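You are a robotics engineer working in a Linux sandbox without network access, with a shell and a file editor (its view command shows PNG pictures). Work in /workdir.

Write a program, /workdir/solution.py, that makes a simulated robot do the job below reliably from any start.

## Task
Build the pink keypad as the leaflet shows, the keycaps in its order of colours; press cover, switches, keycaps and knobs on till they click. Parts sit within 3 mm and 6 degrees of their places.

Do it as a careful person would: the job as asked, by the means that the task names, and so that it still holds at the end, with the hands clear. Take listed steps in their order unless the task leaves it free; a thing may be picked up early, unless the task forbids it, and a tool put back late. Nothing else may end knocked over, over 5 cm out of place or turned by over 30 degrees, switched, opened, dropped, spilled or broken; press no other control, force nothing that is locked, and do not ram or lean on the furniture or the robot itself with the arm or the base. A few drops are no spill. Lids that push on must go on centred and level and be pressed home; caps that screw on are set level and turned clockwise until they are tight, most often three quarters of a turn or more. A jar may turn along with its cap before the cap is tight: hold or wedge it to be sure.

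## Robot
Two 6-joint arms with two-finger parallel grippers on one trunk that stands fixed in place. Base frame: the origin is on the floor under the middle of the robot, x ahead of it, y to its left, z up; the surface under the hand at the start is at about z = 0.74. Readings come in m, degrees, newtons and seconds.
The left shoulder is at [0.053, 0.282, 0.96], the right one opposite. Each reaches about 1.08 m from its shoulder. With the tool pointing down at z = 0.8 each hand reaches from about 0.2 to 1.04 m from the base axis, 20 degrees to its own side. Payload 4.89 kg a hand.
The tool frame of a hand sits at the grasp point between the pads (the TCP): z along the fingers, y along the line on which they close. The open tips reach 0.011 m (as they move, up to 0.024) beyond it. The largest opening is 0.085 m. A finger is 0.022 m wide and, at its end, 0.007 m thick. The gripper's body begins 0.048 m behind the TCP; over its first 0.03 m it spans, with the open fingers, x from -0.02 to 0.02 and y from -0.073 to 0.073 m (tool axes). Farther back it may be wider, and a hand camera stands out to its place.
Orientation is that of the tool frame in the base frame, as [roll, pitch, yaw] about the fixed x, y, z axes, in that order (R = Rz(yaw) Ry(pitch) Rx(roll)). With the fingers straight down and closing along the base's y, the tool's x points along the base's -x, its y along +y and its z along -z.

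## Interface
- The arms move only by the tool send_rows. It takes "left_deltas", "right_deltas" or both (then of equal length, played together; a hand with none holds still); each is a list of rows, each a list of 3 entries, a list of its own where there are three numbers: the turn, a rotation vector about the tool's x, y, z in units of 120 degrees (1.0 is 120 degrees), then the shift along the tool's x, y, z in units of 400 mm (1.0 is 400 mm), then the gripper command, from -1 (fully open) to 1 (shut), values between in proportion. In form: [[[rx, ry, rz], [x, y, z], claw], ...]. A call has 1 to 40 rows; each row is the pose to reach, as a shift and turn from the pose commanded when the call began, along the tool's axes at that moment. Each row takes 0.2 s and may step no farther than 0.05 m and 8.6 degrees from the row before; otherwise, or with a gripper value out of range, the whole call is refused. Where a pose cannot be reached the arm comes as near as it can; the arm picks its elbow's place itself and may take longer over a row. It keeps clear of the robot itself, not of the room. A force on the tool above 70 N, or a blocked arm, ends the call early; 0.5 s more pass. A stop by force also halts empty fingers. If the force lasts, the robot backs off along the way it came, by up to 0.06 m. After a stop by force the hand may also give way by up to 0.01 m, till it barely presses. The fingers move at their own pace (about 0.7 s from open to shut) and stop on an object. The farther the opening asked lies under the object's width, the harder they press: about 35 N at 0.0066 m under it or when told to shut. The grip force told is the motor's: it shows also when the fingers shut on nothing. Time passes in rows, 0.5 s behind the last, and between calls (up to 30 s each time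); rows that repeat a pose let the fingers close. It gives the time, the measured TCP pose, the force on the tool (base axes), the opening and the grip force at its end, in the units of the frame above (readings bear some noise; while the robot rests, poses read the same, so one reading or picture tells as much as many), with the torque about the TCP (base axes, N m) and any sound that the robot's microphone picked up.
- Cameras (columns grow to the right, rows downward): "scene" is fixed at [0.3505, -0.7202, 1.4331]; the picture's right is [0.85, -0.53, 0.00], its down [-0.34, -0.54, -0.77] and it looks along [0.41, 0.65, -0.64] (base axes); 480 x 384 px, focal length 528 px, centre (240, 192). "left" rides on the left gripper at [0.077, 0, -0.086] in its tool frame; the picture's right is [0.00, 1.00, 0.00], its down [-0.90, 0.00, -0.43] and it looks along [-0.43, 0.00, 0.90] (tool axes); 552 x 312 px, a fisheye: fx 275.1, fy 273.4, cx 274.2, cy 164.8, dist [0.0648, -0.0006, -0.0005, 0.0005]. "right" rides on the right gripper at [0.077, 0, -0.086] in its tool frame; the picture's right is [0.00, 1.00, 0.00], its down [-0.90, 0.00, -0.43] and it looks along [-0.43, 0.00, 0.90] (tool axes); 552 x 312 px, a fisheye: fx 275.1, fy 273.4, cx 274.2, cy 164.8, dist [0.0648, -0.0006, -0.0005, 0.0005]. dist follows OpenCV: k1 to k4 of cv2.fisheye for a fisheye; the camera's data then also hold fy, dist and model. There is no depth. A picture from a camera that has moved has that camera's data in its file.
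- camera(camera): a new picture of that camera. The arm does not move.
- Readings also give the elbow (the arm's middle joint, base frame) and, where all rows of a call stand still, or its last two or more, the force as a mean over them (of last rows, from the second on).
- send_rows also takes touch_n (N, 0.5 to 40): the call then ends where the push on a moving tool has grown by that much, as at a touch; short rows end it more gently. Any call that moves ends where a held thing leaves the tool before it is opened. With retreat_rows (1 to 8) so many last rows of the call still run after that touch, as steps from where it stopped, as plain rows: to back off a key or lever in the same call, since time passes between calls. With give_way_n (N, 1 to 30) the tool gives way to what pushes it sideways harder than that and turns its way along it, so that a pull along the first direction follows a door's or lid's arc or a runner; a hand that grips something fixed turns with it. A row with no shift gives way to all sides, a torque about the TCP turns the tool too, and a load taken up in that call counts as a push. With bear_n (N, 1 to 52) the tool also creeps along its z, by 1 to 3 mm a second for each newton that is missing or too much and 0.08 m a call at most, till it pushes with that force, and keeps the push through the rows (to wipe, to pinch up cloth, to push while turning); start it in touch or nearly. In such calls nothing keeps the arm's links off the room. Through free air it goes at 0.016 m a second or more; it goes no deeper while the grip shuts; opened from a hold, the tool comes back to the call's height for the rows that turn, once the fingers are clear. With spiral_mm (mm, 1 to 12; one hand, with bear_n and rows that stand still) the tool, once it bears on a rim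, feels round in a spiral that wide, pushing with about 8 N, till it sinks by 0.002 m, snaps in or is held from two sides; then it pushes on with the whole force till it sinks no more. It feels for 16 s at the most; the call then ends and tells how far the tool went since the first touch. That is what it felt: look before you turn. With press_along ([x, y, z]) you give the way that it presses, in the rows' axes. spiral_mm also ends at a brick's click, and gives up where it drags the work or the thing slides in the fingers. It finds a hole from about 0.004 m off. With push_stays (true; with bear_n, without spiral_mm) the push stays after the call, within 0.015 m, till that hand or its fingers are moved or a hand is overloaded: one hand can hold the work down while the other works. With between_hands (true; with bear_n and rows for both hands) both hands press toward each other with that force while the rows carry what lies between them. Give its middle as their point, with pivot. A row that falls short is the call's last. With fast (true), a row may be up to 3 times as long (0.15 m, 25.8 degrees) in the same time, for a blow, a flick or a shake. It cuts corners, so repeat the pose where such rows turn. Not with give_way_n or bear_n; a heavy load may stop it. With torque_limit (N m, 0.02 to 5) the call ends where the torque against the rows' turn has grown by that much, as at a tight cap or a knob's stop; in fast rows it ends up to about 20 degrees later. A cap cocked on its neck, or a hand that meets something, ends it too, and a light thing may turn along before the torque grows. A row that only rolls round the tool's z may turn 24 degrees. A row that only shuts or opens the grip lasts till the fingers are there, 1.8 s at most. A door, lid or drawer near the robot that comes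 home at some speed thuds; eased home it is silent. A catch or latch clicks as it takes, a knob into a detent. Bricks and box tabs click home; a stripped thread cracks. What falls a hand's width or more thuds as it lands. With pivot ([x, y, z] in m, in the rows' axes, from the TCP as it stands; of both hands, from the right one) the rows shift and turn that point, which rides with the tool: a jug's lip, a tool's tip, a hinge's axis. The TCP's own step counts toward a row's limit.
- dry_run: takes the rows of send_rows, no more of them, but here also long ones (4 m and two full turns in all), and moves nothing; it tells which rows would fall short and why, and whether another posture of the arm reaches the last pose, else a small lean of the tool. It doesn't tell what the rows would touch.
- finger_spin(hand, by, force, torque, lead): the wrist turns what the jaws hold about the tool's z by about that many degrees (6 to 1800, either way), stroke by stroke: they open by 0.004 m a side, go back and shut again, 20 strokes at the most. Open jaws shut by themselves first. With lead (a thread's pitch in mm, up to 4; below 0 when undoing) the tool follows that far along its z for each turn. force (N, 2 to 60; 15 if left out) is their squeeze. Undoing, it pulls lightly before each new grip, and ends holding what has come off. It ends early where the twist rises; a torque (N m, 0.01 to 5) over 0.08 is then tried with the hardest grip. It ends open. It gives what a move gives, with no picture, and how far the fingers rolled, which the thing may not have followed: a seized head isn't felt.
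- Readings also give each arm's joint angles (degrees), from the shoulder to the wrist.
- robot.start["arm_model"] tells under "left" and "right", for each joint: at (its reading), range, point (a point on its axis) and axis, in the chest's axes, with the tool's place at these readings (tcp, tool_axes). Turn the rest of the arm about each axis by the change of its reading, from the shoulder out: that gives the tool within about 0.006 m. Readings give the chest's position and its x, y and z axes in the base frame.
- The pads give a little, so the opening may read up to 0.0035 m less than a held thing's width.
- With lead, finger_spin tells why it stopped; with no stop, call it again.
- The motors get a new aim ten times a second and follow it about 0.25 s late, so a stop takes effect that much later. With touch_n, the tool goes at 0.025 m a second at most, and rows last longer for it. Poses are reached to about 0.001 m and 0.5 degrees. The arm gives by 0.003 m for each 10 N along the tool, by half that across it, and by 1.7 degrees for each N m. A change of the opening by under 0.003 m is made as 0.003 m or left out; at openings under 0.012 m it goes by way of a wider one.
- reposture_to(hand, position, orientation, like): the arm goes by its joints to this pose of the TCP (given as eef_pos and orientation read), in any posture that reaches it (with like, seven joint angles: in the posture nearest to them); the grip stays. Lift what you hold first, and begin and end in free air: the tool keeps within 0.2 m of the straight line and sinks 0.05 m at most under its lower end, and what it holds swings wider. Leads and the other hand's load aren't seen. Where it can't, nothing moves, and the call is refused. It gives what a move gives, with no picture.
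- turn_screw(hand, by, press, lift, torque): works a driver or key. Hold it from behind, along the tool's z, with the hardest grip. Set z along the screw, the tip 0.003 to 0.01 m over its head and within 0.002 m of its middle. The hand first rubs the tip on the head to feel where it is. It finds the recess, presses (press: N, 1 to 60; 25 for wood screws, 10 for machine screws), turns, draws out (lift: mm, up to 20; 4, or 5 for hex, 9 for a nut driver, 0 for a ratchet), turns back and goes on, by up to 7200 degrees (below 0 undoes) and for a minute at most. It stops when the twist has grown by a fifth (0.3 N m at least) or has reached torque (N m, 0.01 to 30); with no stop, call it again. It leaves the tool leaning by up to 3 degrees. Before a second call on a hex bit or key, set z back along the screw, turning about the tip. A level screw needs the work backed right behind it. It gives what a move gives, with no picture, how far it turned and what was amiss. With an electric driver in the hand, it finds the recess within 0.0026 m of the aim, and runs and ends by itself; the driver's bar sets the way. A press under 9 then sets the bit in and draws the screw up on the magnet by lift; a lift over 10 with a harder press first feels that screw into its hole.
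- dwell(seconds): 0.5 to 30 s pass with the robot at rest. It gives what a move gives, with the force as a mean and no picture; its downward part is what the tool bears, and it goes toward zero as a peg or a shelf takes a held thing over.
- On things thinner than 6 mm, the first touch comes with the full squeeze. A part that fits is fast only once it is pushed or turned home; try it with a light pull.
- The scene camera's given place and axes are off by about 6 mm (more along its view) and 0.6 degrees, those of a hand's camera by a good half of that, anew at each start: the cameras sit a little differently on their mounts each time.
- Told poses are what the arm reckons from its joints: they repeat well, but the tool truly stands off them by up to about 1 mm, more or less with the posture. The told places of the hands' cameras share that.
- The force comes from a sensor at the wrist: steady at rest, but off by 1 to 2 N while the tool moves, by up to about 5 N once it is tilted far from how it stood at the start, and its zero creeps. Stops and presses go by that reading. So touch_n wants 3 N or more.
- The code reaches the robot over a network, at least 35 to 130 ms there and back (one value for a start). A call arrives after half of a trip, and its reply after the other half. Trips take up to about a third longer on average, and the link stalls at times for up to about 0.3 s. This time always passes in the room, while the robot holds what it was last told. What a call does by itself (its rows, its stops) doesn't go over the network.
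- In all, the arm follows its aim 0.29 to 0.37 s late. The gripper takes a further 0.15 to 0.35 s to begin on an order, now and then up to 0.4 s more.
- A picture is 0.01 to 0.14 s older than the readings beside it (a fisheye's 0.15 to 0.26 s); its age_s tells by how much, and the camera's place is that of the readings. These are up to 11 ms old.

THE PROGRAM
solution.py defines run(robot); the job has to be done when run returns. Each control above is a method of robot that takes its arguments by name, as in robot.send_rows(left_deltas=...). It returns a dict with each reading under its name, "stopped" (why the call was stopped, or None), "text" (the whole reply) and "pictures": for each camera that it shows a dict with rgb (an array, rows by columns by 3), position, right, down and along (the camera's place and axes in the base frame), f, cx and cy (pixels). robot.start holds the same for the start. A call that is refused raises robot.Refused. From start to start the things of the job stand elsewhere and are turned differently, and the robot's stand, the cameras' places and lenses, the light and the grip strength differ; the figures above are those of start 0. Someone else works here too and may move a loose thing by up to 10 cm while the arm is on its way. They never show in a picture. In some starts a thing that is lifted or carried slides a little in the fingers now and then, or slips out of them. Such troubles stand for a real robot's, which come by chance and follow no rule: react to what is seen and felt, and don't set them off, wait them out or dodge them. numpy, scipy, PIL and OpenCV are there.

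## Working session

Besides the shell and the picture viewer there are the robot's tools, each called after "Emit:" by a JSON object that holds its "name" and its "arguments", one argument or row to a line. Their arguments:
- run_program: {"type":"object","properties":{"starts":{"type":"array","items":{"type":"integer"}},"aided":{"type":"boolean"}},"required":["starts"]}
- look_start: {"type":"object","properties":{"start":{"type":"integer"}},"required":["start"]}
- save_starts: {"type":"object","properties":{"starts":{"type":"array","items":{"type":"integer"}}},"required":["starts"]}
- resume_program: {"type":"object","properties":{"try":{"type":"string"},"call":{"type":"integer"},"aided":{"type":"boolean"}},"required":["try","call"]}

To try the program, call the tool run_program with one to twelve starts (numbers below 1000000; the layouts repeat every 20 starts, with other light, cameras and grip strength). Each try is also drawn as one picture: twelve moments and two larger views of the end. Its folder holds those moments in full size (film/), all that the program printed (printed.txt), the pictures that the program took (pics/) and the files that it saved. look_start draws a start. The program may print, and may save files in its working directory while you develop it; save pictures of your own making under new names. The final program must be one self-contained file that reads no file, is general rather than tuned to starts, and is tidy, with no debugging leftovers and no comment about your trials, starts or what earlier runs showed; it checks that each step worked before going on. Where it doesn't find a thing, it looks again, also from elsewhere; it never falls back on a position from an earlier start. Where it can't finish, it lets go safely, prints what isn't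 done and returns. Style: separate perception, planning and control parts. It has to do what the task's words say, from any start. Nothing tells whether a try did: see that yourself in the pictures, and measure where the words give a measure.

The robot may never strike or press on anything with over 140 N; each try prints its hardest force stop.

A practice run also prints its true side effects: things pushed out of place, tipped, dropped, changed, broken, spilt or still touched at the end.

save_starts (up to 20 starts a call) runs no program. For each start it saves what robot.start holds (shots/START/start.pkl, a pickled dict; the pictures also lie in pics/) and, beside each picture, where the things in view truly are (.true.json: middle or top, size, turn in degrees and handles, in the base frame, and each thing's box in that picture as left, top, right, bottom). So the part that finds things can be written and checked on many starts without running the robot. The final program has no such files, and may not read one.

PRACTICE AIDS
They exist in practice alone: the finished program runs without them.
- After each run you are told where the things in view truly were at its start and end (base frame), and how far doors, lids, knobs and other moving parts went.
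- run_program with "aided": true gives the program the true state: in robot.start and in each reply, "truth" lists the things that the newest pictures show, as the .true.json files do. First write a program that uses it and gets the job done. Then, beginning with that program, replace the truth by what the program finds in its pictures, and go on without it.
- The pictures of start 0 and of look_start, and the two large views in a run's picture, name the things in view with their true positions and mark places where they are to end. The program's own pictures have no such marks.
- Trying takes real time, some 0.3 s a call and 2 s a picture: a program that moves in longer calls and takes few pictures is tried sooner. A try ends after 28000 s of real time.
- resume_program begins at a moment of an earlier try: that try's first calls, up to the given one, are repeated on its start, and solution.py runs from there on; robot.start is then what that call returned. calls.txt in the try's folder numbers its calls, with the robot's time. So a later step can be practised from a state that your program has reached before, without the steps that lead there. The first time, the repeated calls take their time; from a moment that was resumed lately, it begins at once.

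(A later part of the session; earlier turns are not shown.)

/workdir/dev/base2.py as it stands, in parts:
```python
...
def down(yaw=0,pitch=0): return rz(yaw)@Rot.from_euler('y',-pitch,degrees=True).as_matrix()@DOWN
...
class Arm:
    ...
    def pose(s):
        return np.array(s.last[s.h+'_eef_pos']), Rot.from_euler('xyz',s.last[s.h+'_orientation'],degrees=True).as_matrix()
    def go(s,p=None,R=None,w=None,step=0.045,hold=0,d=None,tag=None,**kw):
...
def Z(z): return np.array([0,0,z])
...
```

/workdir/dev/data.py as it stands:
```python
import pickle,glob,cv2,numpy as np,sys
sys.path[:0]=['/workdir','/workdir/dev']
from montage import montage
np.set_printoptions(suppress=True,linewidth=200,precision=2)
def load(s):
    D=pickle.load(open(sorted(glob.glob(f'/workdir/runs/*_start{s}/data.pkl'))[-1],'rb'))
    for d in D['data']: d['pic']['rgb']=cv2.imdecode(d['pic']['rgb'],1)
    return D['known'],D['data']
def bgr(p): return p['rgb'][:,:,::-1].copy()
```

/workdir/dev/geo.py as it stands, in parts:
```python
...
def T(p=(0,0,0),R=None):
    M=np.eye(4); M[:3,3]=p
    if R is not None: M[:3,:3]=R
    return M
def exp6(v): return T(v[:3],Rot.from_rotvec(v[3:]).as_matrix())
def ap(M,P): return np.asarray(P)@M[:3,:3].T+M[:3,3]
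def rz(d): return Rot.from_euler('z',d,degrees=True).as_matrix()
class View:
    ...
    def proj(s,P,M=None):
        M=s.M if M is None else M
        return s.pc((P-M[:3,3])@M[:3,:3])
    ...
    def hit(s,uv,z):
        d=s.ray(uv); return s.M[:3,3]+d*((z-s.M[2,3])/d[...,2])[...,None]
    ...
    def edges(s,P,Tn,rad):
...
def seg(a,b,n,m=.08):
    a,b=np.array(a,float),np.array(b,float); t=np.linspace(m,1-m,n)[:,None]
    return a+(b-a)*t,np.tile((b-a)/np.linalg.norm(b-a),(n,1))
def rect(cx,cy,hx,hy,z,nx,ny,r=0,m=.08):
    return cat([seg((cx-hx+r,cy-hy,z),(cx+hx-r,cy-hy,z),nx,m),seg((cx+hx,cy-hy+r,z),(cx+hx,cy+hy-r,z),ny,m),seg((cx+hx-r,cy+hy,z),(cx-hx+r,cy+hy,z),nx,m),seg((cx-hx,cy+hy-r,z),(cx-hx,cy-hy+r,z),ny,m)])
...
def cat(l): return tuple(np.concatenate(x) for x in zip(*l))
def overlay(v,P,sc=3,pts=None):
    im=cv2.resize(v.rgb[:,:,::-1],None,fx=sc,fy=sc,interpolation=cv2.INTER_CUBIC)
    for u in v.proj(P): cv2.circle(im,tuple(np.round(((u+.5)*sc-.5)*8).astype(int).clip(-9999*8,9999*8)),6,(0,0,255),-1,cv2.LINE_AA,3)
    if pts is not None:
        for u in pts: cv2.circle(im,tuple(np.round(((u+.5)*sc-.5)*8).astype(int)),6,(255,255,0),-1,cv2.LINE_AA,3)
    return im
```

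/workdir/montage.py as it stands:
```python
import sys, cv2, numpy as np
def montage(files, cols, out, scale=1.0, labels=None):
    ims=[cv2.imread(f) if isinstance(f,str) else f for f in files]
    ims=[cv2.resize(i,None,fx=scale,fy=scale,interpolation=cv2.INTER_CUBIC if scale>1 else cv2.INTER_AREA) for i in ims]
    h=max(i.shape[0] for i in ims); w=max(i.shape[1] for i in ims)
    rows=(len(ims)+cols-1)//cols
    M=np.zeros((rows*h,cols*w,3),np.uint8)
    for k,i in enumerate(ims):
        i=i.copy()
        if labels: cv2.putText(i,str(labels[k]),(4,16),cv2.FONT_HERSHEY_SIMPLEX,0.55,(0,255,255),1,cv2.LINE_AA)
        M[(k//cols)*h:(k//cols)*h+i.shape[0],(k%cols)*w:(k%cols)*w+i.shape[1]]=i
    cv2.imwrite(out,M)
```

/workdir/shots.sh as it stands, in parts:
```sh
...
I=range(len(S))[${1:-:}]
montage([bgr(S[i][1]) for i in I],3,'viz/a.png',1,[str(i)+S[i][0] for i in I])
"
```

```bash
cd /workdir; python3 - <<'E'
import sys; sys.path.insert(0,'dev')
from data import *
ims=[]
for s in range(20,40):
    K,D=load(s)
    ims.append(bgr(D[11]['pic'])[150:260,130:450][::-1,::-1].copy())
    last={}
    for i,d in enumerate(D):
        for t in d['truth']:
            n=t['name']
            if 'switch' in n or 'knob' in n: continue
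            if n in last and np.linalg.norm(np.subtract(last[n],t['centre']))>.004: print(s,n,'moved at',i,d['tag'],'tcp',d['pose'][0],'prev',D[i-1]['tag'],D[i-1]['pose'][0],'was',last[n])
            last[n]=t['centre']
montage(ims,4,'viz/a.png',1.3,list(range(20,40)))
E
```

```text
23 keypad cover moved at 22 pre keypad cover tcp [ 0.67 -0.08  0.79] prev look keypad cover [ 0.67 -0.12  0.82] was [0.671, -0.079, 0.746]
28 keypad board moved at 47 look keypad board tcp [0.6  0.12 0.82] prev look keypad board [0.68 0.15 0.84] was [0.672, 0.18, 0.75]
33 keypad case moved at 44 look key switch tcp [0.66 0.01 0.82] prev pre keypad case [ 0.65 -0.12  0.82] was [0.651, -0.122, 0.75]
35 purple keycap moved at 44 pre purple keycap tcp [ 0.65 -0.2   0.79] prev look purple keycap [ 0.69 -0.22  0.82] was [0.646, -0.201, 0.745]
35 purple keycap moved at 45 look teal keycap tcp [ 0.7  -0.26  0.82] prev pre purple keycap [ 0.65 -0.2   0.79] was [0.68, -0.164, 0.745]
36 keypad board moved at 20 calib tcp [ 0.45 -0.16  0.82] prev calib [ 0.4  -0.16  0.84] was [0.433, -0.066, 0.75]
36 keypad board moved at 21 look keypad cover tcp [ 0.48 -0.13  0.82] prev calib [ 0.45 -0.16  0.82] was [0.422, -0.011, 0.75]
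```

View /workdir/viz/a.png

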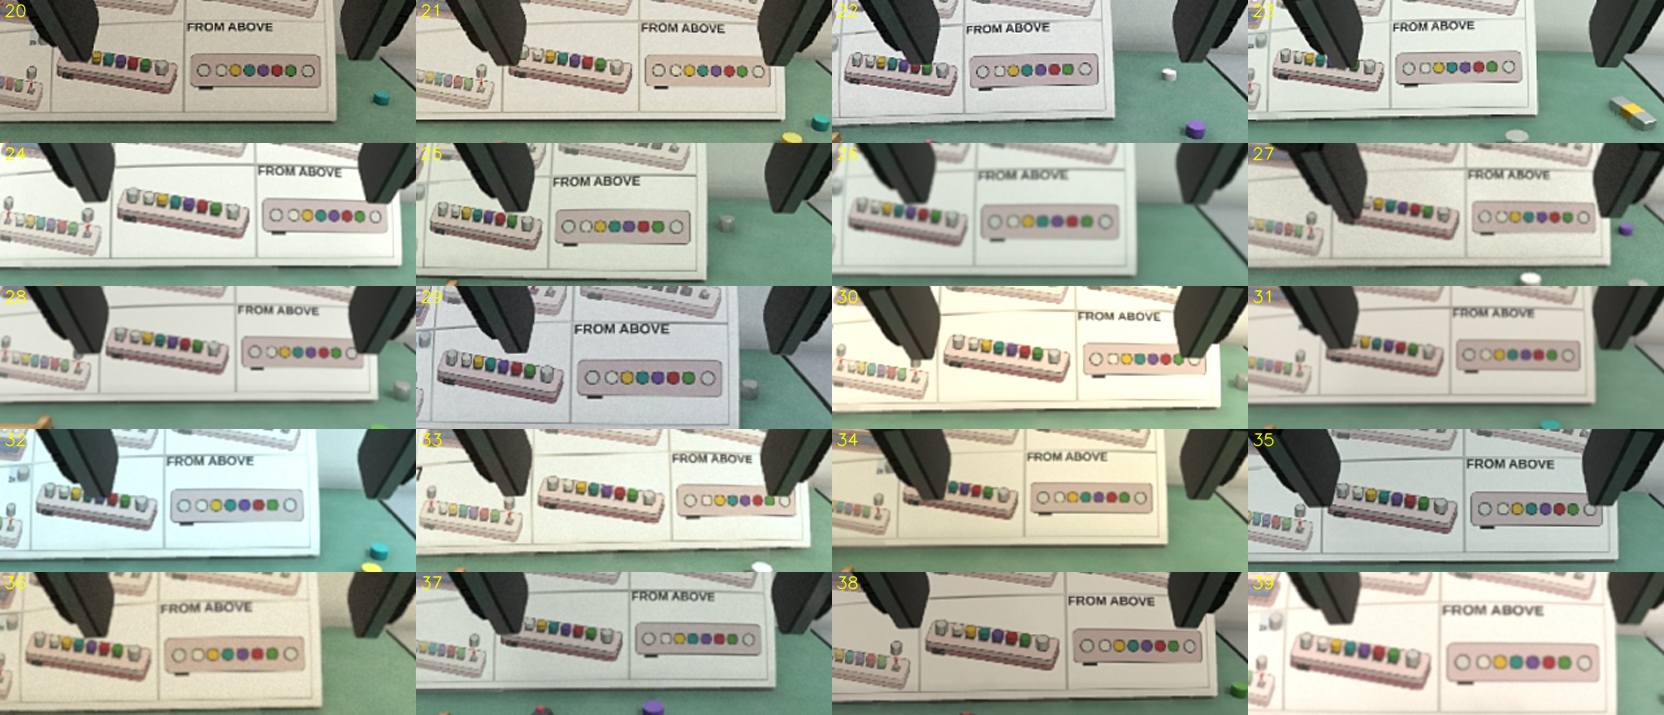

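```bash
cd /workdir; cat > /tmp/a.py <<'E'
import sys; sys.path.insert(0,'dev')
from data import *
from geo import View
rows=[]
for s in range(20,40):
    K,D=load(s); row=[]
    for name in ['white keycap','yellow keycap','teal keycap','purple keycap','red keycap','green keycap','key switch','keypad battery']:
        for kind in ['look','pre']:
            c=[d for d in D if d['tag']==kind+' '+name]
            if not c: row.append(np.zeros((72,72,3),np.uint8)); continue
            d=c[0]; v=View(d['pic']); t=min([t for t in K if t['name']==name],key=lambda t:np.linalg.norm(t['centre']-d['pose'][0]))
            u=v.proj(np.array(t['centre'])); row.append(cv2.getRectSubPix(bgr(d['pic']),(72,72),tuple(map(float,u))))
    rows+=row
montage(rows,16,'viz/a.png',1.25)
E
python3 /tmp/a.py
```

```text
(no output)
```

View /workdir/viz/a.png

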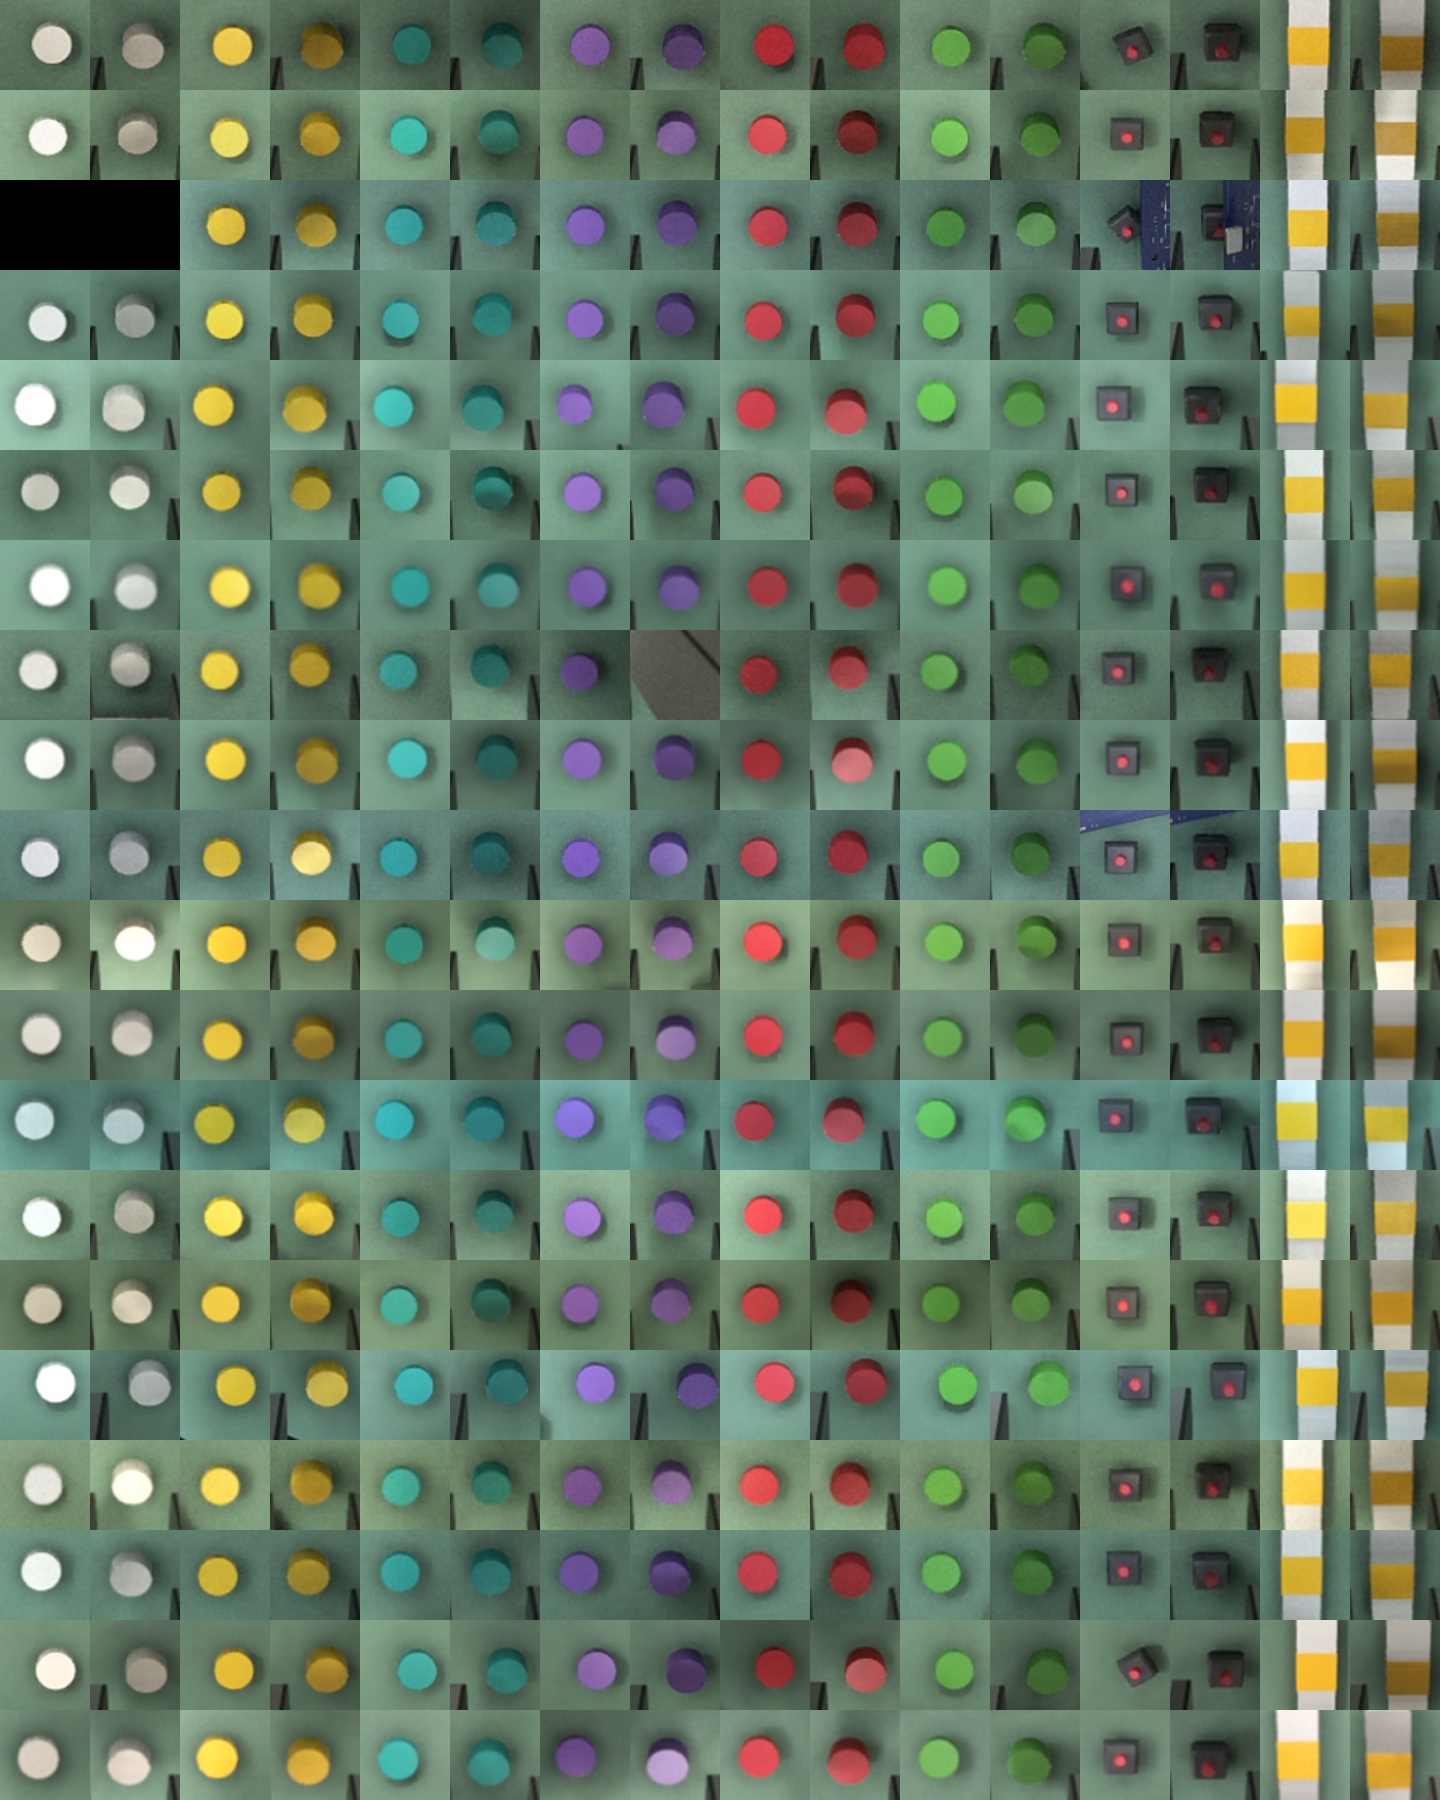

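```bash
cd /workdir; cat > /tmp/a.py <<'E'
import sys; sys.path.insert(0,'dev')
from data import *
K,D=load(27)
I=[i for i,d in enumerate(D) if 'purple' in d['tag']]
for i in I: print(D[i]['pose'],D[i]['pic']['position'])
K2,D2=load(22); K3,D3=load(32);K4,D4=load(34);K5,D5=load(31)
f=lambda D:[bgr(d['pic']) for d in D if d['tag']=='look keypad board'][:1]
montage([bgr(D[i]['pic']) for i in I]+f(D2)+f(D3)+f(D4)+f(D5),3,'viz/a.png',1)
E
python3 /tmp/a.py
```

```text
(array([ 0.9 , -0.45,  0.82]), array([[-0.43,  0.9 , -0.  ],
       [ 0.9 ,  0.43,  0.  ],
       [ 0.01, -0.  , -1.  ]])) [ 0.86 -0.38  0.91]
(array([ 0.88, -0.41,  0.79]), array([[-0.43,  0.9 ,  0.  ],
       [ 0.9 ,  0.43,  0.  ],
       [ 0.  ,  0.  , -1.  ]])) [ 0.84 -0.34  0.88]
```

View /workdir/viz/a.png

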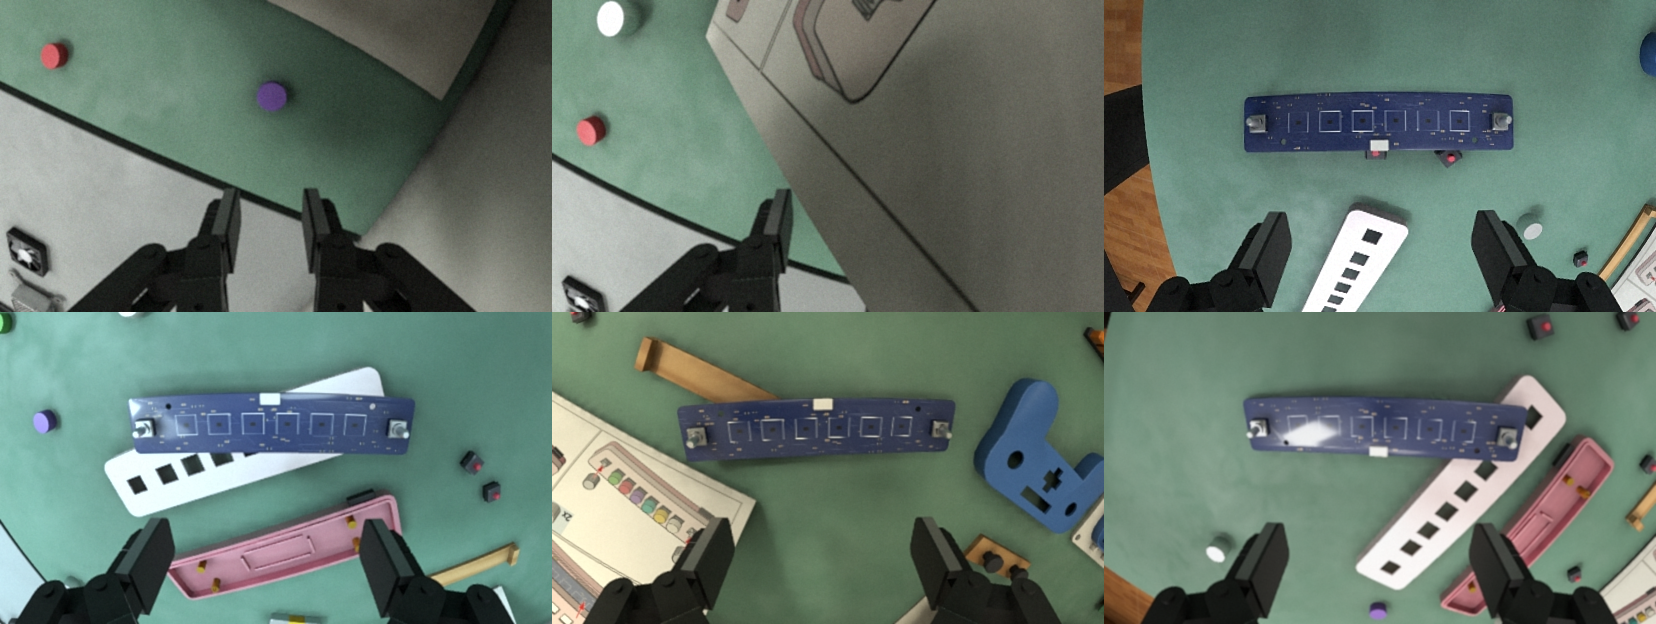

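```bash
cd /workdir; cat > dev/col.py <<'E'
import sys; sys.path.insert(0,'dev')
from data import *
from geo import View,rz
import collections
out=collections.defaultdict(list)
def feat(rgb):
    l=np.log(rgb.astype(np.float32)+8); return np.stack([l[...,0]-l[...,1],l[...,2]-l[...,1],l[...,1]],-1)
rng=np.random.default_rng(0)
for s in range(20,40):
    K,D=load(s)
    for d in D:
        if d['hand']!='right' or d['tag'] not in('survey',) and not d['tag'].startswith('look'): continue
        v=View(d['pic']); F=feat(cv2.GaussianBlur(v.rgb,(0,0),.8))
        uv=np.stack(np.meshgrid(np.arange(0,552,4),np.arange(0,200,4)),-1).reshape(-1,2); H=v.hit(uv,.74); f=F[uv[:,1],uv[:,0]]
        m=(f[:,0]<-.1)&(H[:,0]>.3)&(H[:,0]<1)&(H[:,1]>-.45)&(H[:,1]<.4); t=np.median(f[m],0)
        out['tab'].append(t)
        free=(H[:,0]>.3)&(H[:,0]<.72)&(H[:,1]>-.42)&(H[:,1]<.15)
        for k in K:
            free&=np.linalg.norm(H[:,:2]-k['centre'][:2],axis=1)>k['size'][0]/2+.03
        if free.sum()>20: out['table']+=list(f[free][rng.choice(free.sum(),20)]-t)
        for k in d['truth']:
            n=k['name']; c=np.array([*k['centre'][:2],k['foot_top_z'][1]]); R=rz(k['yaw'])
            pts={n:[c]}
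            if 'case' in n: pts={n:[c*[1,1,0]+[0,0,.745]+R@[x,0.0025,0] for x in(-.085,-.045,0,.045,.085)]}
            if 'cover' in n: pts={n:[c+R@[x,y,0] for x in(-.085,0,.085) for y in (-.016,.016)]}
            if 'board' in n: pts={n:[c+R@[x,-.012,-.018] for x in(-.06,-.02,.02,.06)]}
            if 'battery' in n: pts={'band':[c],'batend':[c+R@[x,0,0] for x in(-.019,.019)]}
            for n,P in pts.items():
                for u,p in zip(v.proj(np.array(P)),P):
                    if 5<u[0]<546 and 5<u[1]<185 and np.linalg.norm(p-v.M[:3,3])<.45 and (n!='key switch' or np.linalg.norm(p-v.M[:3,3])<.2): out[n].append(F[int(u[1]+.5),int(u[0]+.5)]-t)
pickle.dump(dict(out),open('/tmp/col.pkl','wb'))
im=np.full((900,1200,3),255,np.uint8)
cols={'table':(120,160,100),'keypad case':(200,150,255),'band':(0,140,255),'batend':(200,200,200),'keypad board':(120,0,0),'keypad cover':(150,150,150),'key switch':(0,0,90),'white keycap':(0,0,0),'yellow keycap':(0,220,220),'teal keycap':(200,200,0),'purple keycap':(200,0,150),'red keycap':(0,0,255),'green keycap':(0,220,0),'silver knob':(255,100,100)}
for n,c in cols.items():
    a=np.array(out[n]); print(f'{n:15}',len(a),np.percentile(a,5,0),np.median(a,0),np.percentile(a,95,0))
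    for p in a[rng.permutation(len(a))[:900]]: cv2.circle(im,(int(400+p[0]*400),int(330-p[1]*300)),2,c,-1)
for x in np.arange(-1,2.1,.5): cv2.line(im,(int(400+x*400),0),(int(400+x*400),900),(220,220,220)); cv2.line(im,(0,int(330+x*300)),(1200,int(330+x*300)),(220,220,220))
print(np.percentile(out['tab'],[1,10,50,90,99],0))
cv2.imwrite('viz/a.png',im)
E
python3 dev/col.py
```

```text
table           9680 [-0.02 -0.02 -0.17] [0.01 0.01 0.07] [0.2  0.04 0.27]
keypad case     674 [ 0.27  0.17 -0.23] [0.55 0.19 0.16] [0.63 0.21 0.5 ]
band            131 [ 0.22 -1.06  0.09] [ 0.42 -0.73  0.32] [ 0.47 -0.06  0.48]
batend          249 [0.18 0.09 0.18] [0.23 0.13 0.41] [0.25 0.19 0.63]
keypad board    505 [ 0.01  0.17 -0.81] [ 0.13  0.44 -0.53] [0.2  0.53 0.05]
keypad cover    715 [0.18 0.1  0.15] [0.27 0.14 0.45] [0.31 0.2  0.6 ]
key switch      277 [ 0.03  0.01 -0.78] [ 0.58  0.19 -0.46] [ 1.08  0.28 -0.01]
white keycap    128 [0.18 0.07 0.26] [0.24 0.12 0.47] [0.27 0.21 0.61]
yellow keycap   126 [ 0.22 -0.97  0.1 ] [ 0.32 -0.63  0.4 ] [ 0.4  -0.15  0.57]
teal keycap     114 [-0.72  0.06 -0.09] [-0.55  0.09  0.19] [-0.16  0.11  0.37]
purple keycap   109 [ 0.3   0.3  -0.49] [ 0.46  0.61 -0.18] [0.53 0.72 0.19]
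red keycap      119 [ 0.6   0.14 -0.82] [ 1.06  0.2  -0.48] [1.29 0.26 0.08]
green keycap    125 [-0.3  -0.58 -0.17] [-0.21 -0.47  0.22] [ 0.   -0.12  0.42]
silver knob     18 [0.19 0.1  0.28] [0.21 0.16 0.41] [0.23 0.21 0.56]
[[-0.37 -0.24  4.74]
 [-0.28 -0.22  4.86]
 [-0.24 -0.15  5.  ]
 [-0.19 -0.09  5.15]
 [-0.18 -0.07  5.26]]
```

View /workdir/viz/a.png

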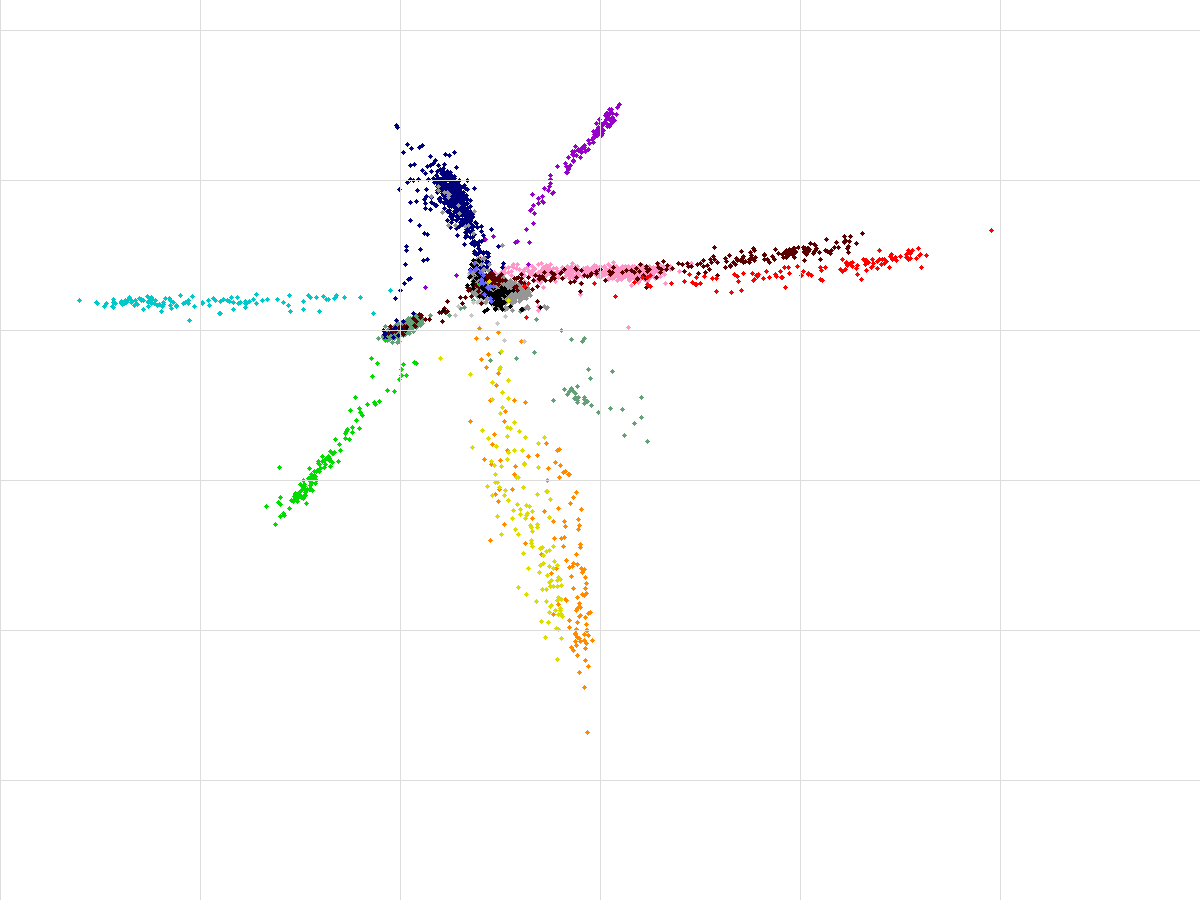

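```bash
cd /workdir; cat > dev/e9.py <<'E'
XR=np.array([[0,-.903,-.43],[1,0,0],[0,-.43,.903]])/1.00015
def run(robot):
    A=Arm(robot,'right'); L=Arm(robot,'left'); L.go((.4,.5,1.05),down(0))
    rng=np.random.default_rng(1)
    def err(): return (A.pose()[0]-A.p)/mm
    def cam():
        pic=robot.camera(camera='right')['pictures']['right']
        R=np.array([pic['right'],pic['down'],pic['along']]).T@XR.T
        return (pic['position']-R@[.0768,0,-.0858]-A.p)/mm, np.degrees(Rot.from_matrix(R@A.R.T).as_rotvec())
    c=np.array([.6,-.15,.83])
    A.go(c+Z(.03),down(90))
    for k in range(8):
        d=rng.normal(size=3)*[.04,.04,0]
        A.go(c+d+Z(.02)); A.go(c+Z(.02)); e0=err(); A.go(hold=1); e1=err(); A.last=robot.dwell(seconds=2); e2=err(); c2=cam()
        A.go(c,hold=1); e3=err(); A.go(c-Z(.008),step=.001,hold=1); e4=err()
        print('arrive',e0,e1,e2,'cam',*c2,'| down',e3,'slow',e4)
    for ax in (0,1):
        for sgn in(1,-1):
            o=[]
            for k in range(10):
                A.go(d=np.eye(3)[ax]*.25*sgn,hold=1); o.append(((A.pose()[0]-c)/mm)[:2])
            print(ax,sgn,np.array(o).T)
E
cat dev/base2.py dev/e9.py > solution.py
```

```text
(no output)
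```

Emit:
{"name": "run_program", "arguments": {
  "starts": [24],
  "aided": true
}}

```text
start 24: the program ran to its end; ended at 129 s after 98 calls; force stops 0; side effects: none; picture: runs/014_start24/film.png
truly, at the start (base frame, m): keypad case middle [0.759, -0.054, 0.75], turned 89.0 degrees; keypad battery middle [0.746, -0.206, 0.745], turned -108.0 degrees; keypad board middle [0.67, 0.166, 0.75], turned -179.0 degrees; keypad cover middle [0.554, -0.062, 0.746], turned -8.0 degrees; key switch middle [0.703, 0.062, 0.748], turned 133.0 degrees; white keycap middle [0.85, -0.268, 0.745], turned 64.0 degrees; key switch middle [0.841, 0.16, 0.748], turned 52.0 degrees; yellow keycap middle [0.675, -0.271, 0.745], turned -41.0 degrees; key switch middle [0.863, -0.073, 0.748], turned 157.0 degrees; teal keycap middle [0.721, -0.307, 0.745], turned 30.0 degrees; key switch middle [0.631, 0.086, 0.748], turned -139.0 degrees; purple keycap middle [0.95, -0.383, 0.745], turned -91.0 degrees; key switch middle [0.674, -0.143, 0.748], turned 177.0 degrees; red keycap middle [0.881, -0.343, 0.745], turned 108.0 degrees; key switch middle [0.696, 0.019, 0.748], turned -87.0 degrees; green keycap middle [0.58, -0.164, 0.745], turned -30.0 degrees
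truly, at the end (base frame, m): keypad case middle [0.759, -0.054, 0.75], turned 89.0 degrees; keypad battery middle [0.746, -0.206, 0.745], turned -108.0 degrees; keypad board middle [0.67, 0.166, 0.75], turned -179.0 degrees; keypad cover middle [0.554, -0.062, 0.746], turned -8.0 degrees; key switch middle [0.703, 0.062, 0.748], turned 133.0 degrees; white keycap middle [0.85, -0.268, 0.745], turned 64.0 degrees; key switch middle [0.841, 0.16, 0.748], turned 52.0 degrees; yellow keycap middle [0.675, -0.271, 0.745], turned -41.0 degrees; key switch middle [0.863, -0.073, 0.748], turned 157.0 degrees; teal keycap middle [0.721, -0.307, 0.745], turned 30.0 degrees; key switch middle [0.631, 0.086, 0.748], turned -139.0 degrees; purple keycap middle [0.95, -0.383, 0.745], turned -91.0 degrees; key switch middle [0.674, -0.143, 0.748], turned 177.0 degrees; red keycap middle [0.881, -0.343, 0.745], turned 108.0 degrees; key switch middle [0.696, 0.019, 0.748], turned -87.0 degrees; green keycap middle [0.58, -0.164, 0.745], turned -30.0 degrees
arrive [0.  0.1 0.3] [0.  0.4 0.2] [0.  0.4 0.2] cam [ 0.03 -0.27  0.16] [-0.18  0.11 -0.  ] | down [-0.3  0.2 -0.2] slow [-0.1  0.2  0.2]
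arrive [ 0.3 -0.1  0.4] [0.2 0.1 0. ] [ 0.2  0.1 -0.1] cam [ 0.05 -0.57 -0.04] [-0.18  0.12 -0.02] | down [ 0.3 -0.1  0.2] slow [ 0.3  0.  -0.3]
arrive [-0.4 -0.5  0.5] [-0.6 -0.3  0.3] [-0.6 -0.3  0.3] cam [-0.54 -0.91  0.42] [-0.21  0.12 -0.03] | down [-0.4  0.   0. ] slow [-0.1  0.1  0.2]
arrive [ 0.  -0.2 -0.1] [ 0.2 -0.2 -0.4] [ 0.2 -0.2 -0.3] cam [ 0.27 -0.58 -0.35] [-0.19  0.11 -0.03] | down [ 0.1 -0.2 -0.1] slow [ 0.1 -0.1 -0.3]
arrive [-0.3  0.   0. ] [-0.6  0.  -0.3] [-0.6  0.  -0.3] cam [-0.54 -0.61 -0.38] [-0.21  0.11 -0.02] | down [-0.3  0.1 -0.2] slow [-0.3  0.1  0.4]
arrive [-0.3  0.1  0. ] [-0.1  0.2 -0.1] [-0.1  0.2 -0.1] cam [ 0.18 -0.69 -0.06] [-0.19  0.11 -0.03] | down [0.3 0.2 0.3] slow [ 0.1  0.1 -0.2]
arrive [-0.2  0.2  0.1] [-0.4  0.   0. ] [-0.4  0.  -0.1] cam [-0.51 -0.69  0.04] [-0.19  0.11 -0.04] | down [-0.3  0.3  0.5] slow [-0.4  0.2 -0.1]
arrive [-0.2 -0.2 -0.2] [-0.2 -0.1  0. ] [-0.2 -0.1  0. ] cam [-0.11 -0.89 -0.06] [-0.19  0.11 -0.04] | down [ 0.  -0.1  0. ] slow [ 0.  -0.2  0.4]
0 1 [[ 0.   0.   0.   0.   1.3  1.3  1.3  1.3  1.3  1.3]
 [-0.2 -0.2 -0.2 -0.2 -0.1 -0.1 -0.1 -0.1 -0.1 -0.1]]
0 -1 [[ 1.3  1.3  1.3  1.3  1.3  1.3  1.3 -0.2 -0.2 -0.2]
 [-0.1 -0.1 -0.1 -0.1 -0.1 -0.1 -0.1 -0.1 -0.1 -0.1]]
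1 1 [[-0.2  0.3  0.3 -0.3 -0.3  0.1  0.1  0.1  0.1  0. ]
 [-0.1  0.7  0.7  1.4  1.4  2.2  2.2  2.2  2.2  3.6]]
1 -1 [[ 0.  -0.6  0.3  0.3  0.3 -0.3 -0.3 -0.3  0.5 -0.3]
 [ 3.6  2.7  2.1  2.1  2.1  1.2  1.3  1.3  0.6 -0.2]]
```

```bash
mkdir -p /workdir/src; cd /workdir; cat > src/10_geometry.py <<'E'
# ---------------------------------------------------------------------------------------------
# Geometry: millimetres and degrees throughout; a pose is a 4 x 4 matrix
# ---------------------------------------------------------------------------------------------

def pose(position=(0, 0, 0), rotation=np.eye(3)):
    matrix = np.eye(4)
    matrix[:3, :3], matrix[:3, 3] = rotation, position
    return matrix


def shift(x=0.0, y=0.0, z=0.0):
    return pose((x, y, z))


def turn(x=0.0, y=0.0, z=0.0):
    """The pose turned by this rotation vector."""
    return pose(rotation=Rotation.from_rotvec([x, y, z], degrees=True).as_matrix())


def twist(step):
    return shift(*step[:3]) @ turn(*step[3:])


def flat(x, y, z, yaw):
    return shift(x, y, z) @ turn(z=yaw)


def apply(frame, points):
    return np.asarray(points, float) @ frame[:3, :3].T + frame[:3, 3]


def place(frame):
    return frame[:3, 3]


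def rotation_vector(frame):
    return Rotation.from_matrix(frame[:3, :3]).as_rotvec(degrees=True)


def yaw_of(frame):
    return np.degrees(np.arctan2(frame[1, 0], frame[0, 0]))


def tilt_of(frame):
    return np.degrees(np.arccos(min(1.0, abs(frame[2, 2]))))


def wrap(angle, period=360.0):
    return (angle + period / 2) % period - period / 2


def apart(a, b):
    """Level distance between two poses."""
    return np.hypot(*(a[:2, 3] - b[:2, 3]))


def box_corners(x, y, z):
    return np.array(list(itertools.product(x, y, z)), float)

E
cat > /tmp/head.py <<'E'
import itertools
from dataclasses import dataclass, field
import cv2
import numpy as np
from numpy.linalg import inv, norm
from scipy.spatial.transform import Rotation
E
cat > dev/k1.py <<'E'
import sys; sys.path.insert(0,'dev')
from data import *
from geo import *
mm=1e-3
def cover():
    return cat([rect(0,0,.104,.026,0,30,8,.008,.02)]+[rect((i-2.5)*.022,0,.0069,.0069,0,4,4,0,.2) for i in range(6)]+[rect(k*.083,0,.0067,.0067,0,4,4,0,.2) for k in(-1,1)])
def sc(x): return np.r_[x[:3]*mm,np.radians(x[3:])]
P0,T0=cover(); out={}
for s in range(20,40):
    K,D=load(s); V=[View(d['pic']) for d in D if d['tag']=='calib']
    t=[t for t in K if 'cover' in t['name']][0]; M0=T((*t['centre'][:2],.751),rz(t['yaw']))
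    def poses(x): return exp6(sc(x[:6])), M0@exp6(sc(x[6:12]))
    best=None
    for z0 in(-6,0,6):
      for x0 in (-4,0,4):
        x=np.zeros(12); x[2]=z0; x[0]=x0
        for rad in [8,6,5,4,3,2,1.5,1.5]:
            C,M=poses(x); obs=[]
            for v in V:
                v.M=v.told@C; P=ap(M,P0); q,n,b,ok=v.edges(P,T0@M[:3,:3].T,rad); ok&=(b>15); obs.append((q,n,ok))
            def res(y):
                C,M=poses(y); P=ap(M,P0)
                return np.concatenate([(((v.proj(P,v.told@C)-q)*n).sum(1))[ok] for v,(q,n,ok) in zip(V,obs)])
            r=least_squares(res,x,loss='cauchy',f_scale=max(.3,rad/5),max_nfev=10); x=r.x
        sc_=(abs(r.fun)<.5).sum()
        if best is None or sc_>best[0]: best=(sc_,x,np.median(abs(r.fun)))
        if best[0]>800: break
      if best[0]>800: break
    print(s,best,flush=True); out[s]=poses(best[1])[0]
pickle.dump(out,open('dev/cal.pkl','wb'))
E
python3 dev/k1.py
```

```text
20 (np.int64(1206), array([-3.85, -1.47,  5.43, -0.21,  0.09, -0.49, -0.01, -0.32, -1.02, -0.06,  0.08,  0.67]), np.float64(0.24469259794308593))
21 (np.int64(1402), array([-0.46, -1.34, -1.99, -0.31, -0.05,  0.31, -0.55, -1.41, -0.44,  0.28,  0.21, -0.15]), np.float64(0.20773557711126533))
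22 (np.int64(1516), array([-2.6 , -0.18, -1.26,  0.18,  0.54,  0.14, -0.01,  0.84, -0.12, -0.  ,  0.11, -0.14]), np.float64(0.16537112865358222))
23 (np.int64(988), array([-0.77, -0.64, -5.65, -0.12,  0.34, -0.2 ,  0.19,  0.9 ,  0.43,  0.39,  0.24,  0.03]), np.float64(0.3093725390265075))
24 (np.int64(1199), array([ 1.38, -2.62,  5.63, -0.48,  0.43, -0.95,  0.05, -2.67, -0.56, -0.26, -0.05,  0.54]), np.float64(0.2501178326791387))
25 (np.int64(1290), array([ 1.21, -1.06, -2.12, -0.69,  0.37, -0.24, -1.24, -1.21, -1.36,  0.38,  0.1 , -0.16]), np.float64(0.1996333932244485))
26 (np.int64(988), array([-1.7 , -1.16,  3.39,  0.11,  0.02, -0.23, -0.42,  0.47, -1.15, -0.37, -0.11, -0.21]), np.float64(0.3733852361021746))
27 (np.int64(1380), array([ 1.09,  1.91, -5.6 , -0.22,  0.22,  0.09,  0.26, -1.47, -0.39,  0.07,  0.03, -0.24]), np.float64(0.2310968465267641))
28 (np.int64(1118), array([-0.32,  0.24,  2.49, -0.4 ,  0.21, -0.52, -0.42,  0.75, -0.24, -0.6 ,  0.18,  0.26]), np.float64(0.3208980985425033))
29 (np.int64(1298), array([ 2.85,  0.78, -2.92,  0.22, -0.29,  0.07, -0.07,  1.21, -1.17, -0.09,  0.15, -0.35]), np.float64(0.2542881224754101))
30 (np.int64(1179), array([-3.03,  0.45, -0.51, -0.42,  0.6 ,  0.36,  0.61, -0.81, -1.28,  0.07,  0.33, -0.25]), np.float64(0.2802196570537111))
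31 (np.int64(977), array([-0.7 , -2.32, -0.64, -0.58,  0.23, -1.14,  0.95,  0.44, -0.44,  0.62, -0.12,  0.72]), np.float64(0.3392943892105566))
32 (np.int64(801), array([ 3.46,  1.87,  2.06,  0.06,  0.1 , -0.28,  1.09, -0.53, -0.19,  0.08, -0.04,  0.21]), np.float64(0.24444691586916037))
33 (np.int64(1279), array([-0.34, -0.39, -3.81, -0.21,  0.35,  0.74, -0.64, -0.26, -0.74,  0.03,  0.39, -0.48]), np.float64(0.20531631902745548))
34 (np.int64(1398), array([ 2.11,  0.95, -3.95, -0.11,  0.1 ,  0.03,  0.44,  0.04,  0.18, -0.44, -0.03,  0.19]), np.float64(0.21339475680645742))
35 (np.int64(1307), array([-5.89,  4.53,  3.56, -0.05,  0.15,  0.29,  0.21, -1.04, -0.13,  0.13,  0.22,  0.14]), np.float64(0.2219079158702417))
36 (np.int64(1096), array([ 1.16, -1.01, -1.  , -0.15,  0.16,  0.09, -0.59,  1.41, -0.38, -0.61, -0.41, -0.04]), np.float64(0.2959361906099748))
37 (np.int64(1120), array([ 0.95, -2.31,  4.9 , -0.58,  0.46, -0.04, -0.78, -0.03, -0.73, -0.81, -0.66, -0.17]), np.float64(0.2361265720185106))
38 (np.int64(1043), array([-4.07, -2.53,  3.63, -0.02, -0.07, -0.48,  0.07,  0.48, -0.7 ,  0.32, -0.09,  0.13]), np.float64(0.27645961428663524))
39 (np.int64(1240), array([ 3.77, -3.33,  6.92, -0.06, -0.15,  0.56,  0.73,  0.47, -0.19, -0.47, -0.05, -0.84]), np.float64(0.2768994843799709))
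```

```bash
cd /workdir; cat > dev/k2.py <<'E'
import sys; sys.path.insert(0,'dev')
from data import *
from geo import *
cal=pickle.load(open('dev/cal.pkl','rb'))
a=np.arctan2(.43,.903)
XN=T((.0768,0,-.0858),np.array([[0,-np.cos(a),-np.sin(a)],[1,0,0],[0,-np.sin(a),np.cos(a)]]))
ims=[]
for s in(22,35,26):
    K,D=load(s)
    for sel in (lambda d:d['w']>.084,lambda d:.027<d['w']<.031 and 'cap' in d['tag']):
        E=[d for d in D if d['hand']=='right' and sel(d)]
        v=View(dict(E[0]['pic'],rgb=np.median([d['pic']['rgb'] for d in E],0).astype(np.uint8))); v.M=XN@cal[s]
        w=np.mean([d['w'] for d in E]); print(s,w,E[0]['pic']['f'],E[0]['pic']['cx'],E[0]['pic']['cy'])
        tip=(24.2-57+np.sqrt(57**2-(w*500-6)**2)-2.4)*1e-3
        v.rgb=np.clip((v.rgb/255.)**.6*255,0,255).astype(np.uint8)
        P=np.concatenate([seg(a,b,12,0)[0] for k in(-1,1) for a,b in [((.011,k*w/2,tip),(-.011,k*w/2,tip)),((.011,k*w/2,tip),(.011,k*w/2,tip-.037)),((.011,k*w/2,tip),(.011,k*(w/2+.0065),tip))]])
        im=overlay(v,P,4); ims.append(im[170*4:,(80 if w>.05 else 170)*4:(290 if w>.05 else 380)*4])
montage(ims,2,'viz/a.png',1)
E
python3 dev/k2.py
```

```text
22 0.08529999999999999 275.1 274.2 164.8
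22 0.028399999999999998 275.1 274.2 164.8
35 0.08499999999999999 275.1 274.2 164.8
35 0.030000000000000006 275.1 274.2 164.8
26 0.08519999999999998 275.1 274.2 164.8Traceback (most recent call last):
  File "/workdir/dev/k2.py", line 12, in <module>
    v=View(dict(E[0]['pic'],rgb=np.median([d['pic']['rgb'] for d in E],0).astype(np.uint8))); v.M=XN@cal[s]
                ~^^^
IndexError: list index out of range
```

View /workdir/viz/a.png

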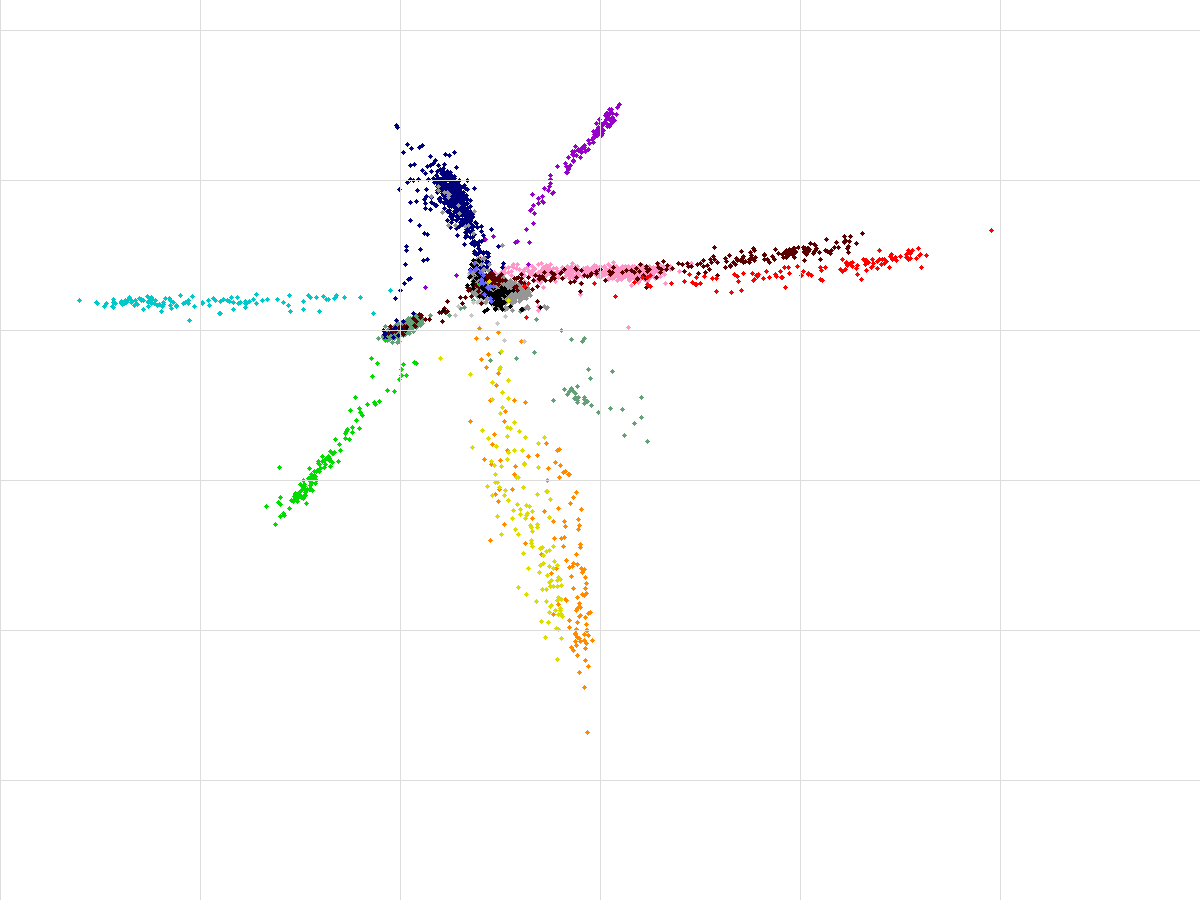

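```bash
cd /workdir; sed -i "s/lambda d:.027<d\['w'\]<.031 and 'cap' in d\['tag'\]/lambda d:abs(d['w']-wm)<.0003/; s/^    K,D=load(s)$/    K,D=load(s); wm=np.median([d['w'] for d in D if 'cap' in d['tag']]); print([d['w'] for d in D[18:]])/" dev/k2.py; python3 dev/k2.py
```

```text
[0.0853, 0.0853, 0.0853, 0.0662, 0.0662, 0.0284, 0.0284, 0.0853, 0.0245, 0.0245, 0.0284, 0.0284, 0.0284, 0.0284, 0.0284, 0.0284, 0.0284, 0.0284, 0.0284, 0.0284, 0.0284, 0.0284, 0.0284, 0.0284, 0.0284, 0.0284, 0.0284, 0.0284, 0.0284, 0.0284, 0.0284, 0.0284, 0.0284, 0.0284, 0.0284]
22 0.08529999999999999 275.1 274.2 164.8
22 0.028399999999999998 275.1 274.2 164.8
[0.085, 0.085, 0.085, 0.0663, 0.0663, 0.0285, 0.0285, 0.0312, 0.0312, 0.0285, 0.0285, 0.0285, 0.0285, 0.085, 0.0242, 0.0242, 0.03, 0.03, 0.03, 0.0269, 0.0269, 0.03, 0.03, 0.03, 0.03, 0.03, 0.03, 0.03, 0.03, 0.0269, 0.0269, 0.03, 0.03, 0.03, 0.03]
35 0.08499999999999999 275.1 274.2 164.8
35 0.030000000000000013 275.1 274.2 164.8
[0.0852, 0.0852, 0.0852, 0.0665, 0.066, 0.0283, 0.0283, 0.0283, 0.0283, 0.0283, 0.0283, 0.0283, 0.0283, 0.0312, 0.0312, 0.0283, 0.0283, 0.0312, 0.0312, 0.0312, 0.0312, 0.0312, 0.0312, 0.0312, 0.0852, 0.0244, 0.0244, 0.0283, 0.0283, 0.0312, 0.0312, 0.0312, 0.0312, 0.0312, 0.0312, 0.0312, 0.0312]
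26 0.08519999999999998 275.1 274.2 164.8
26 0.0312 275.1 274.2 164.8
```

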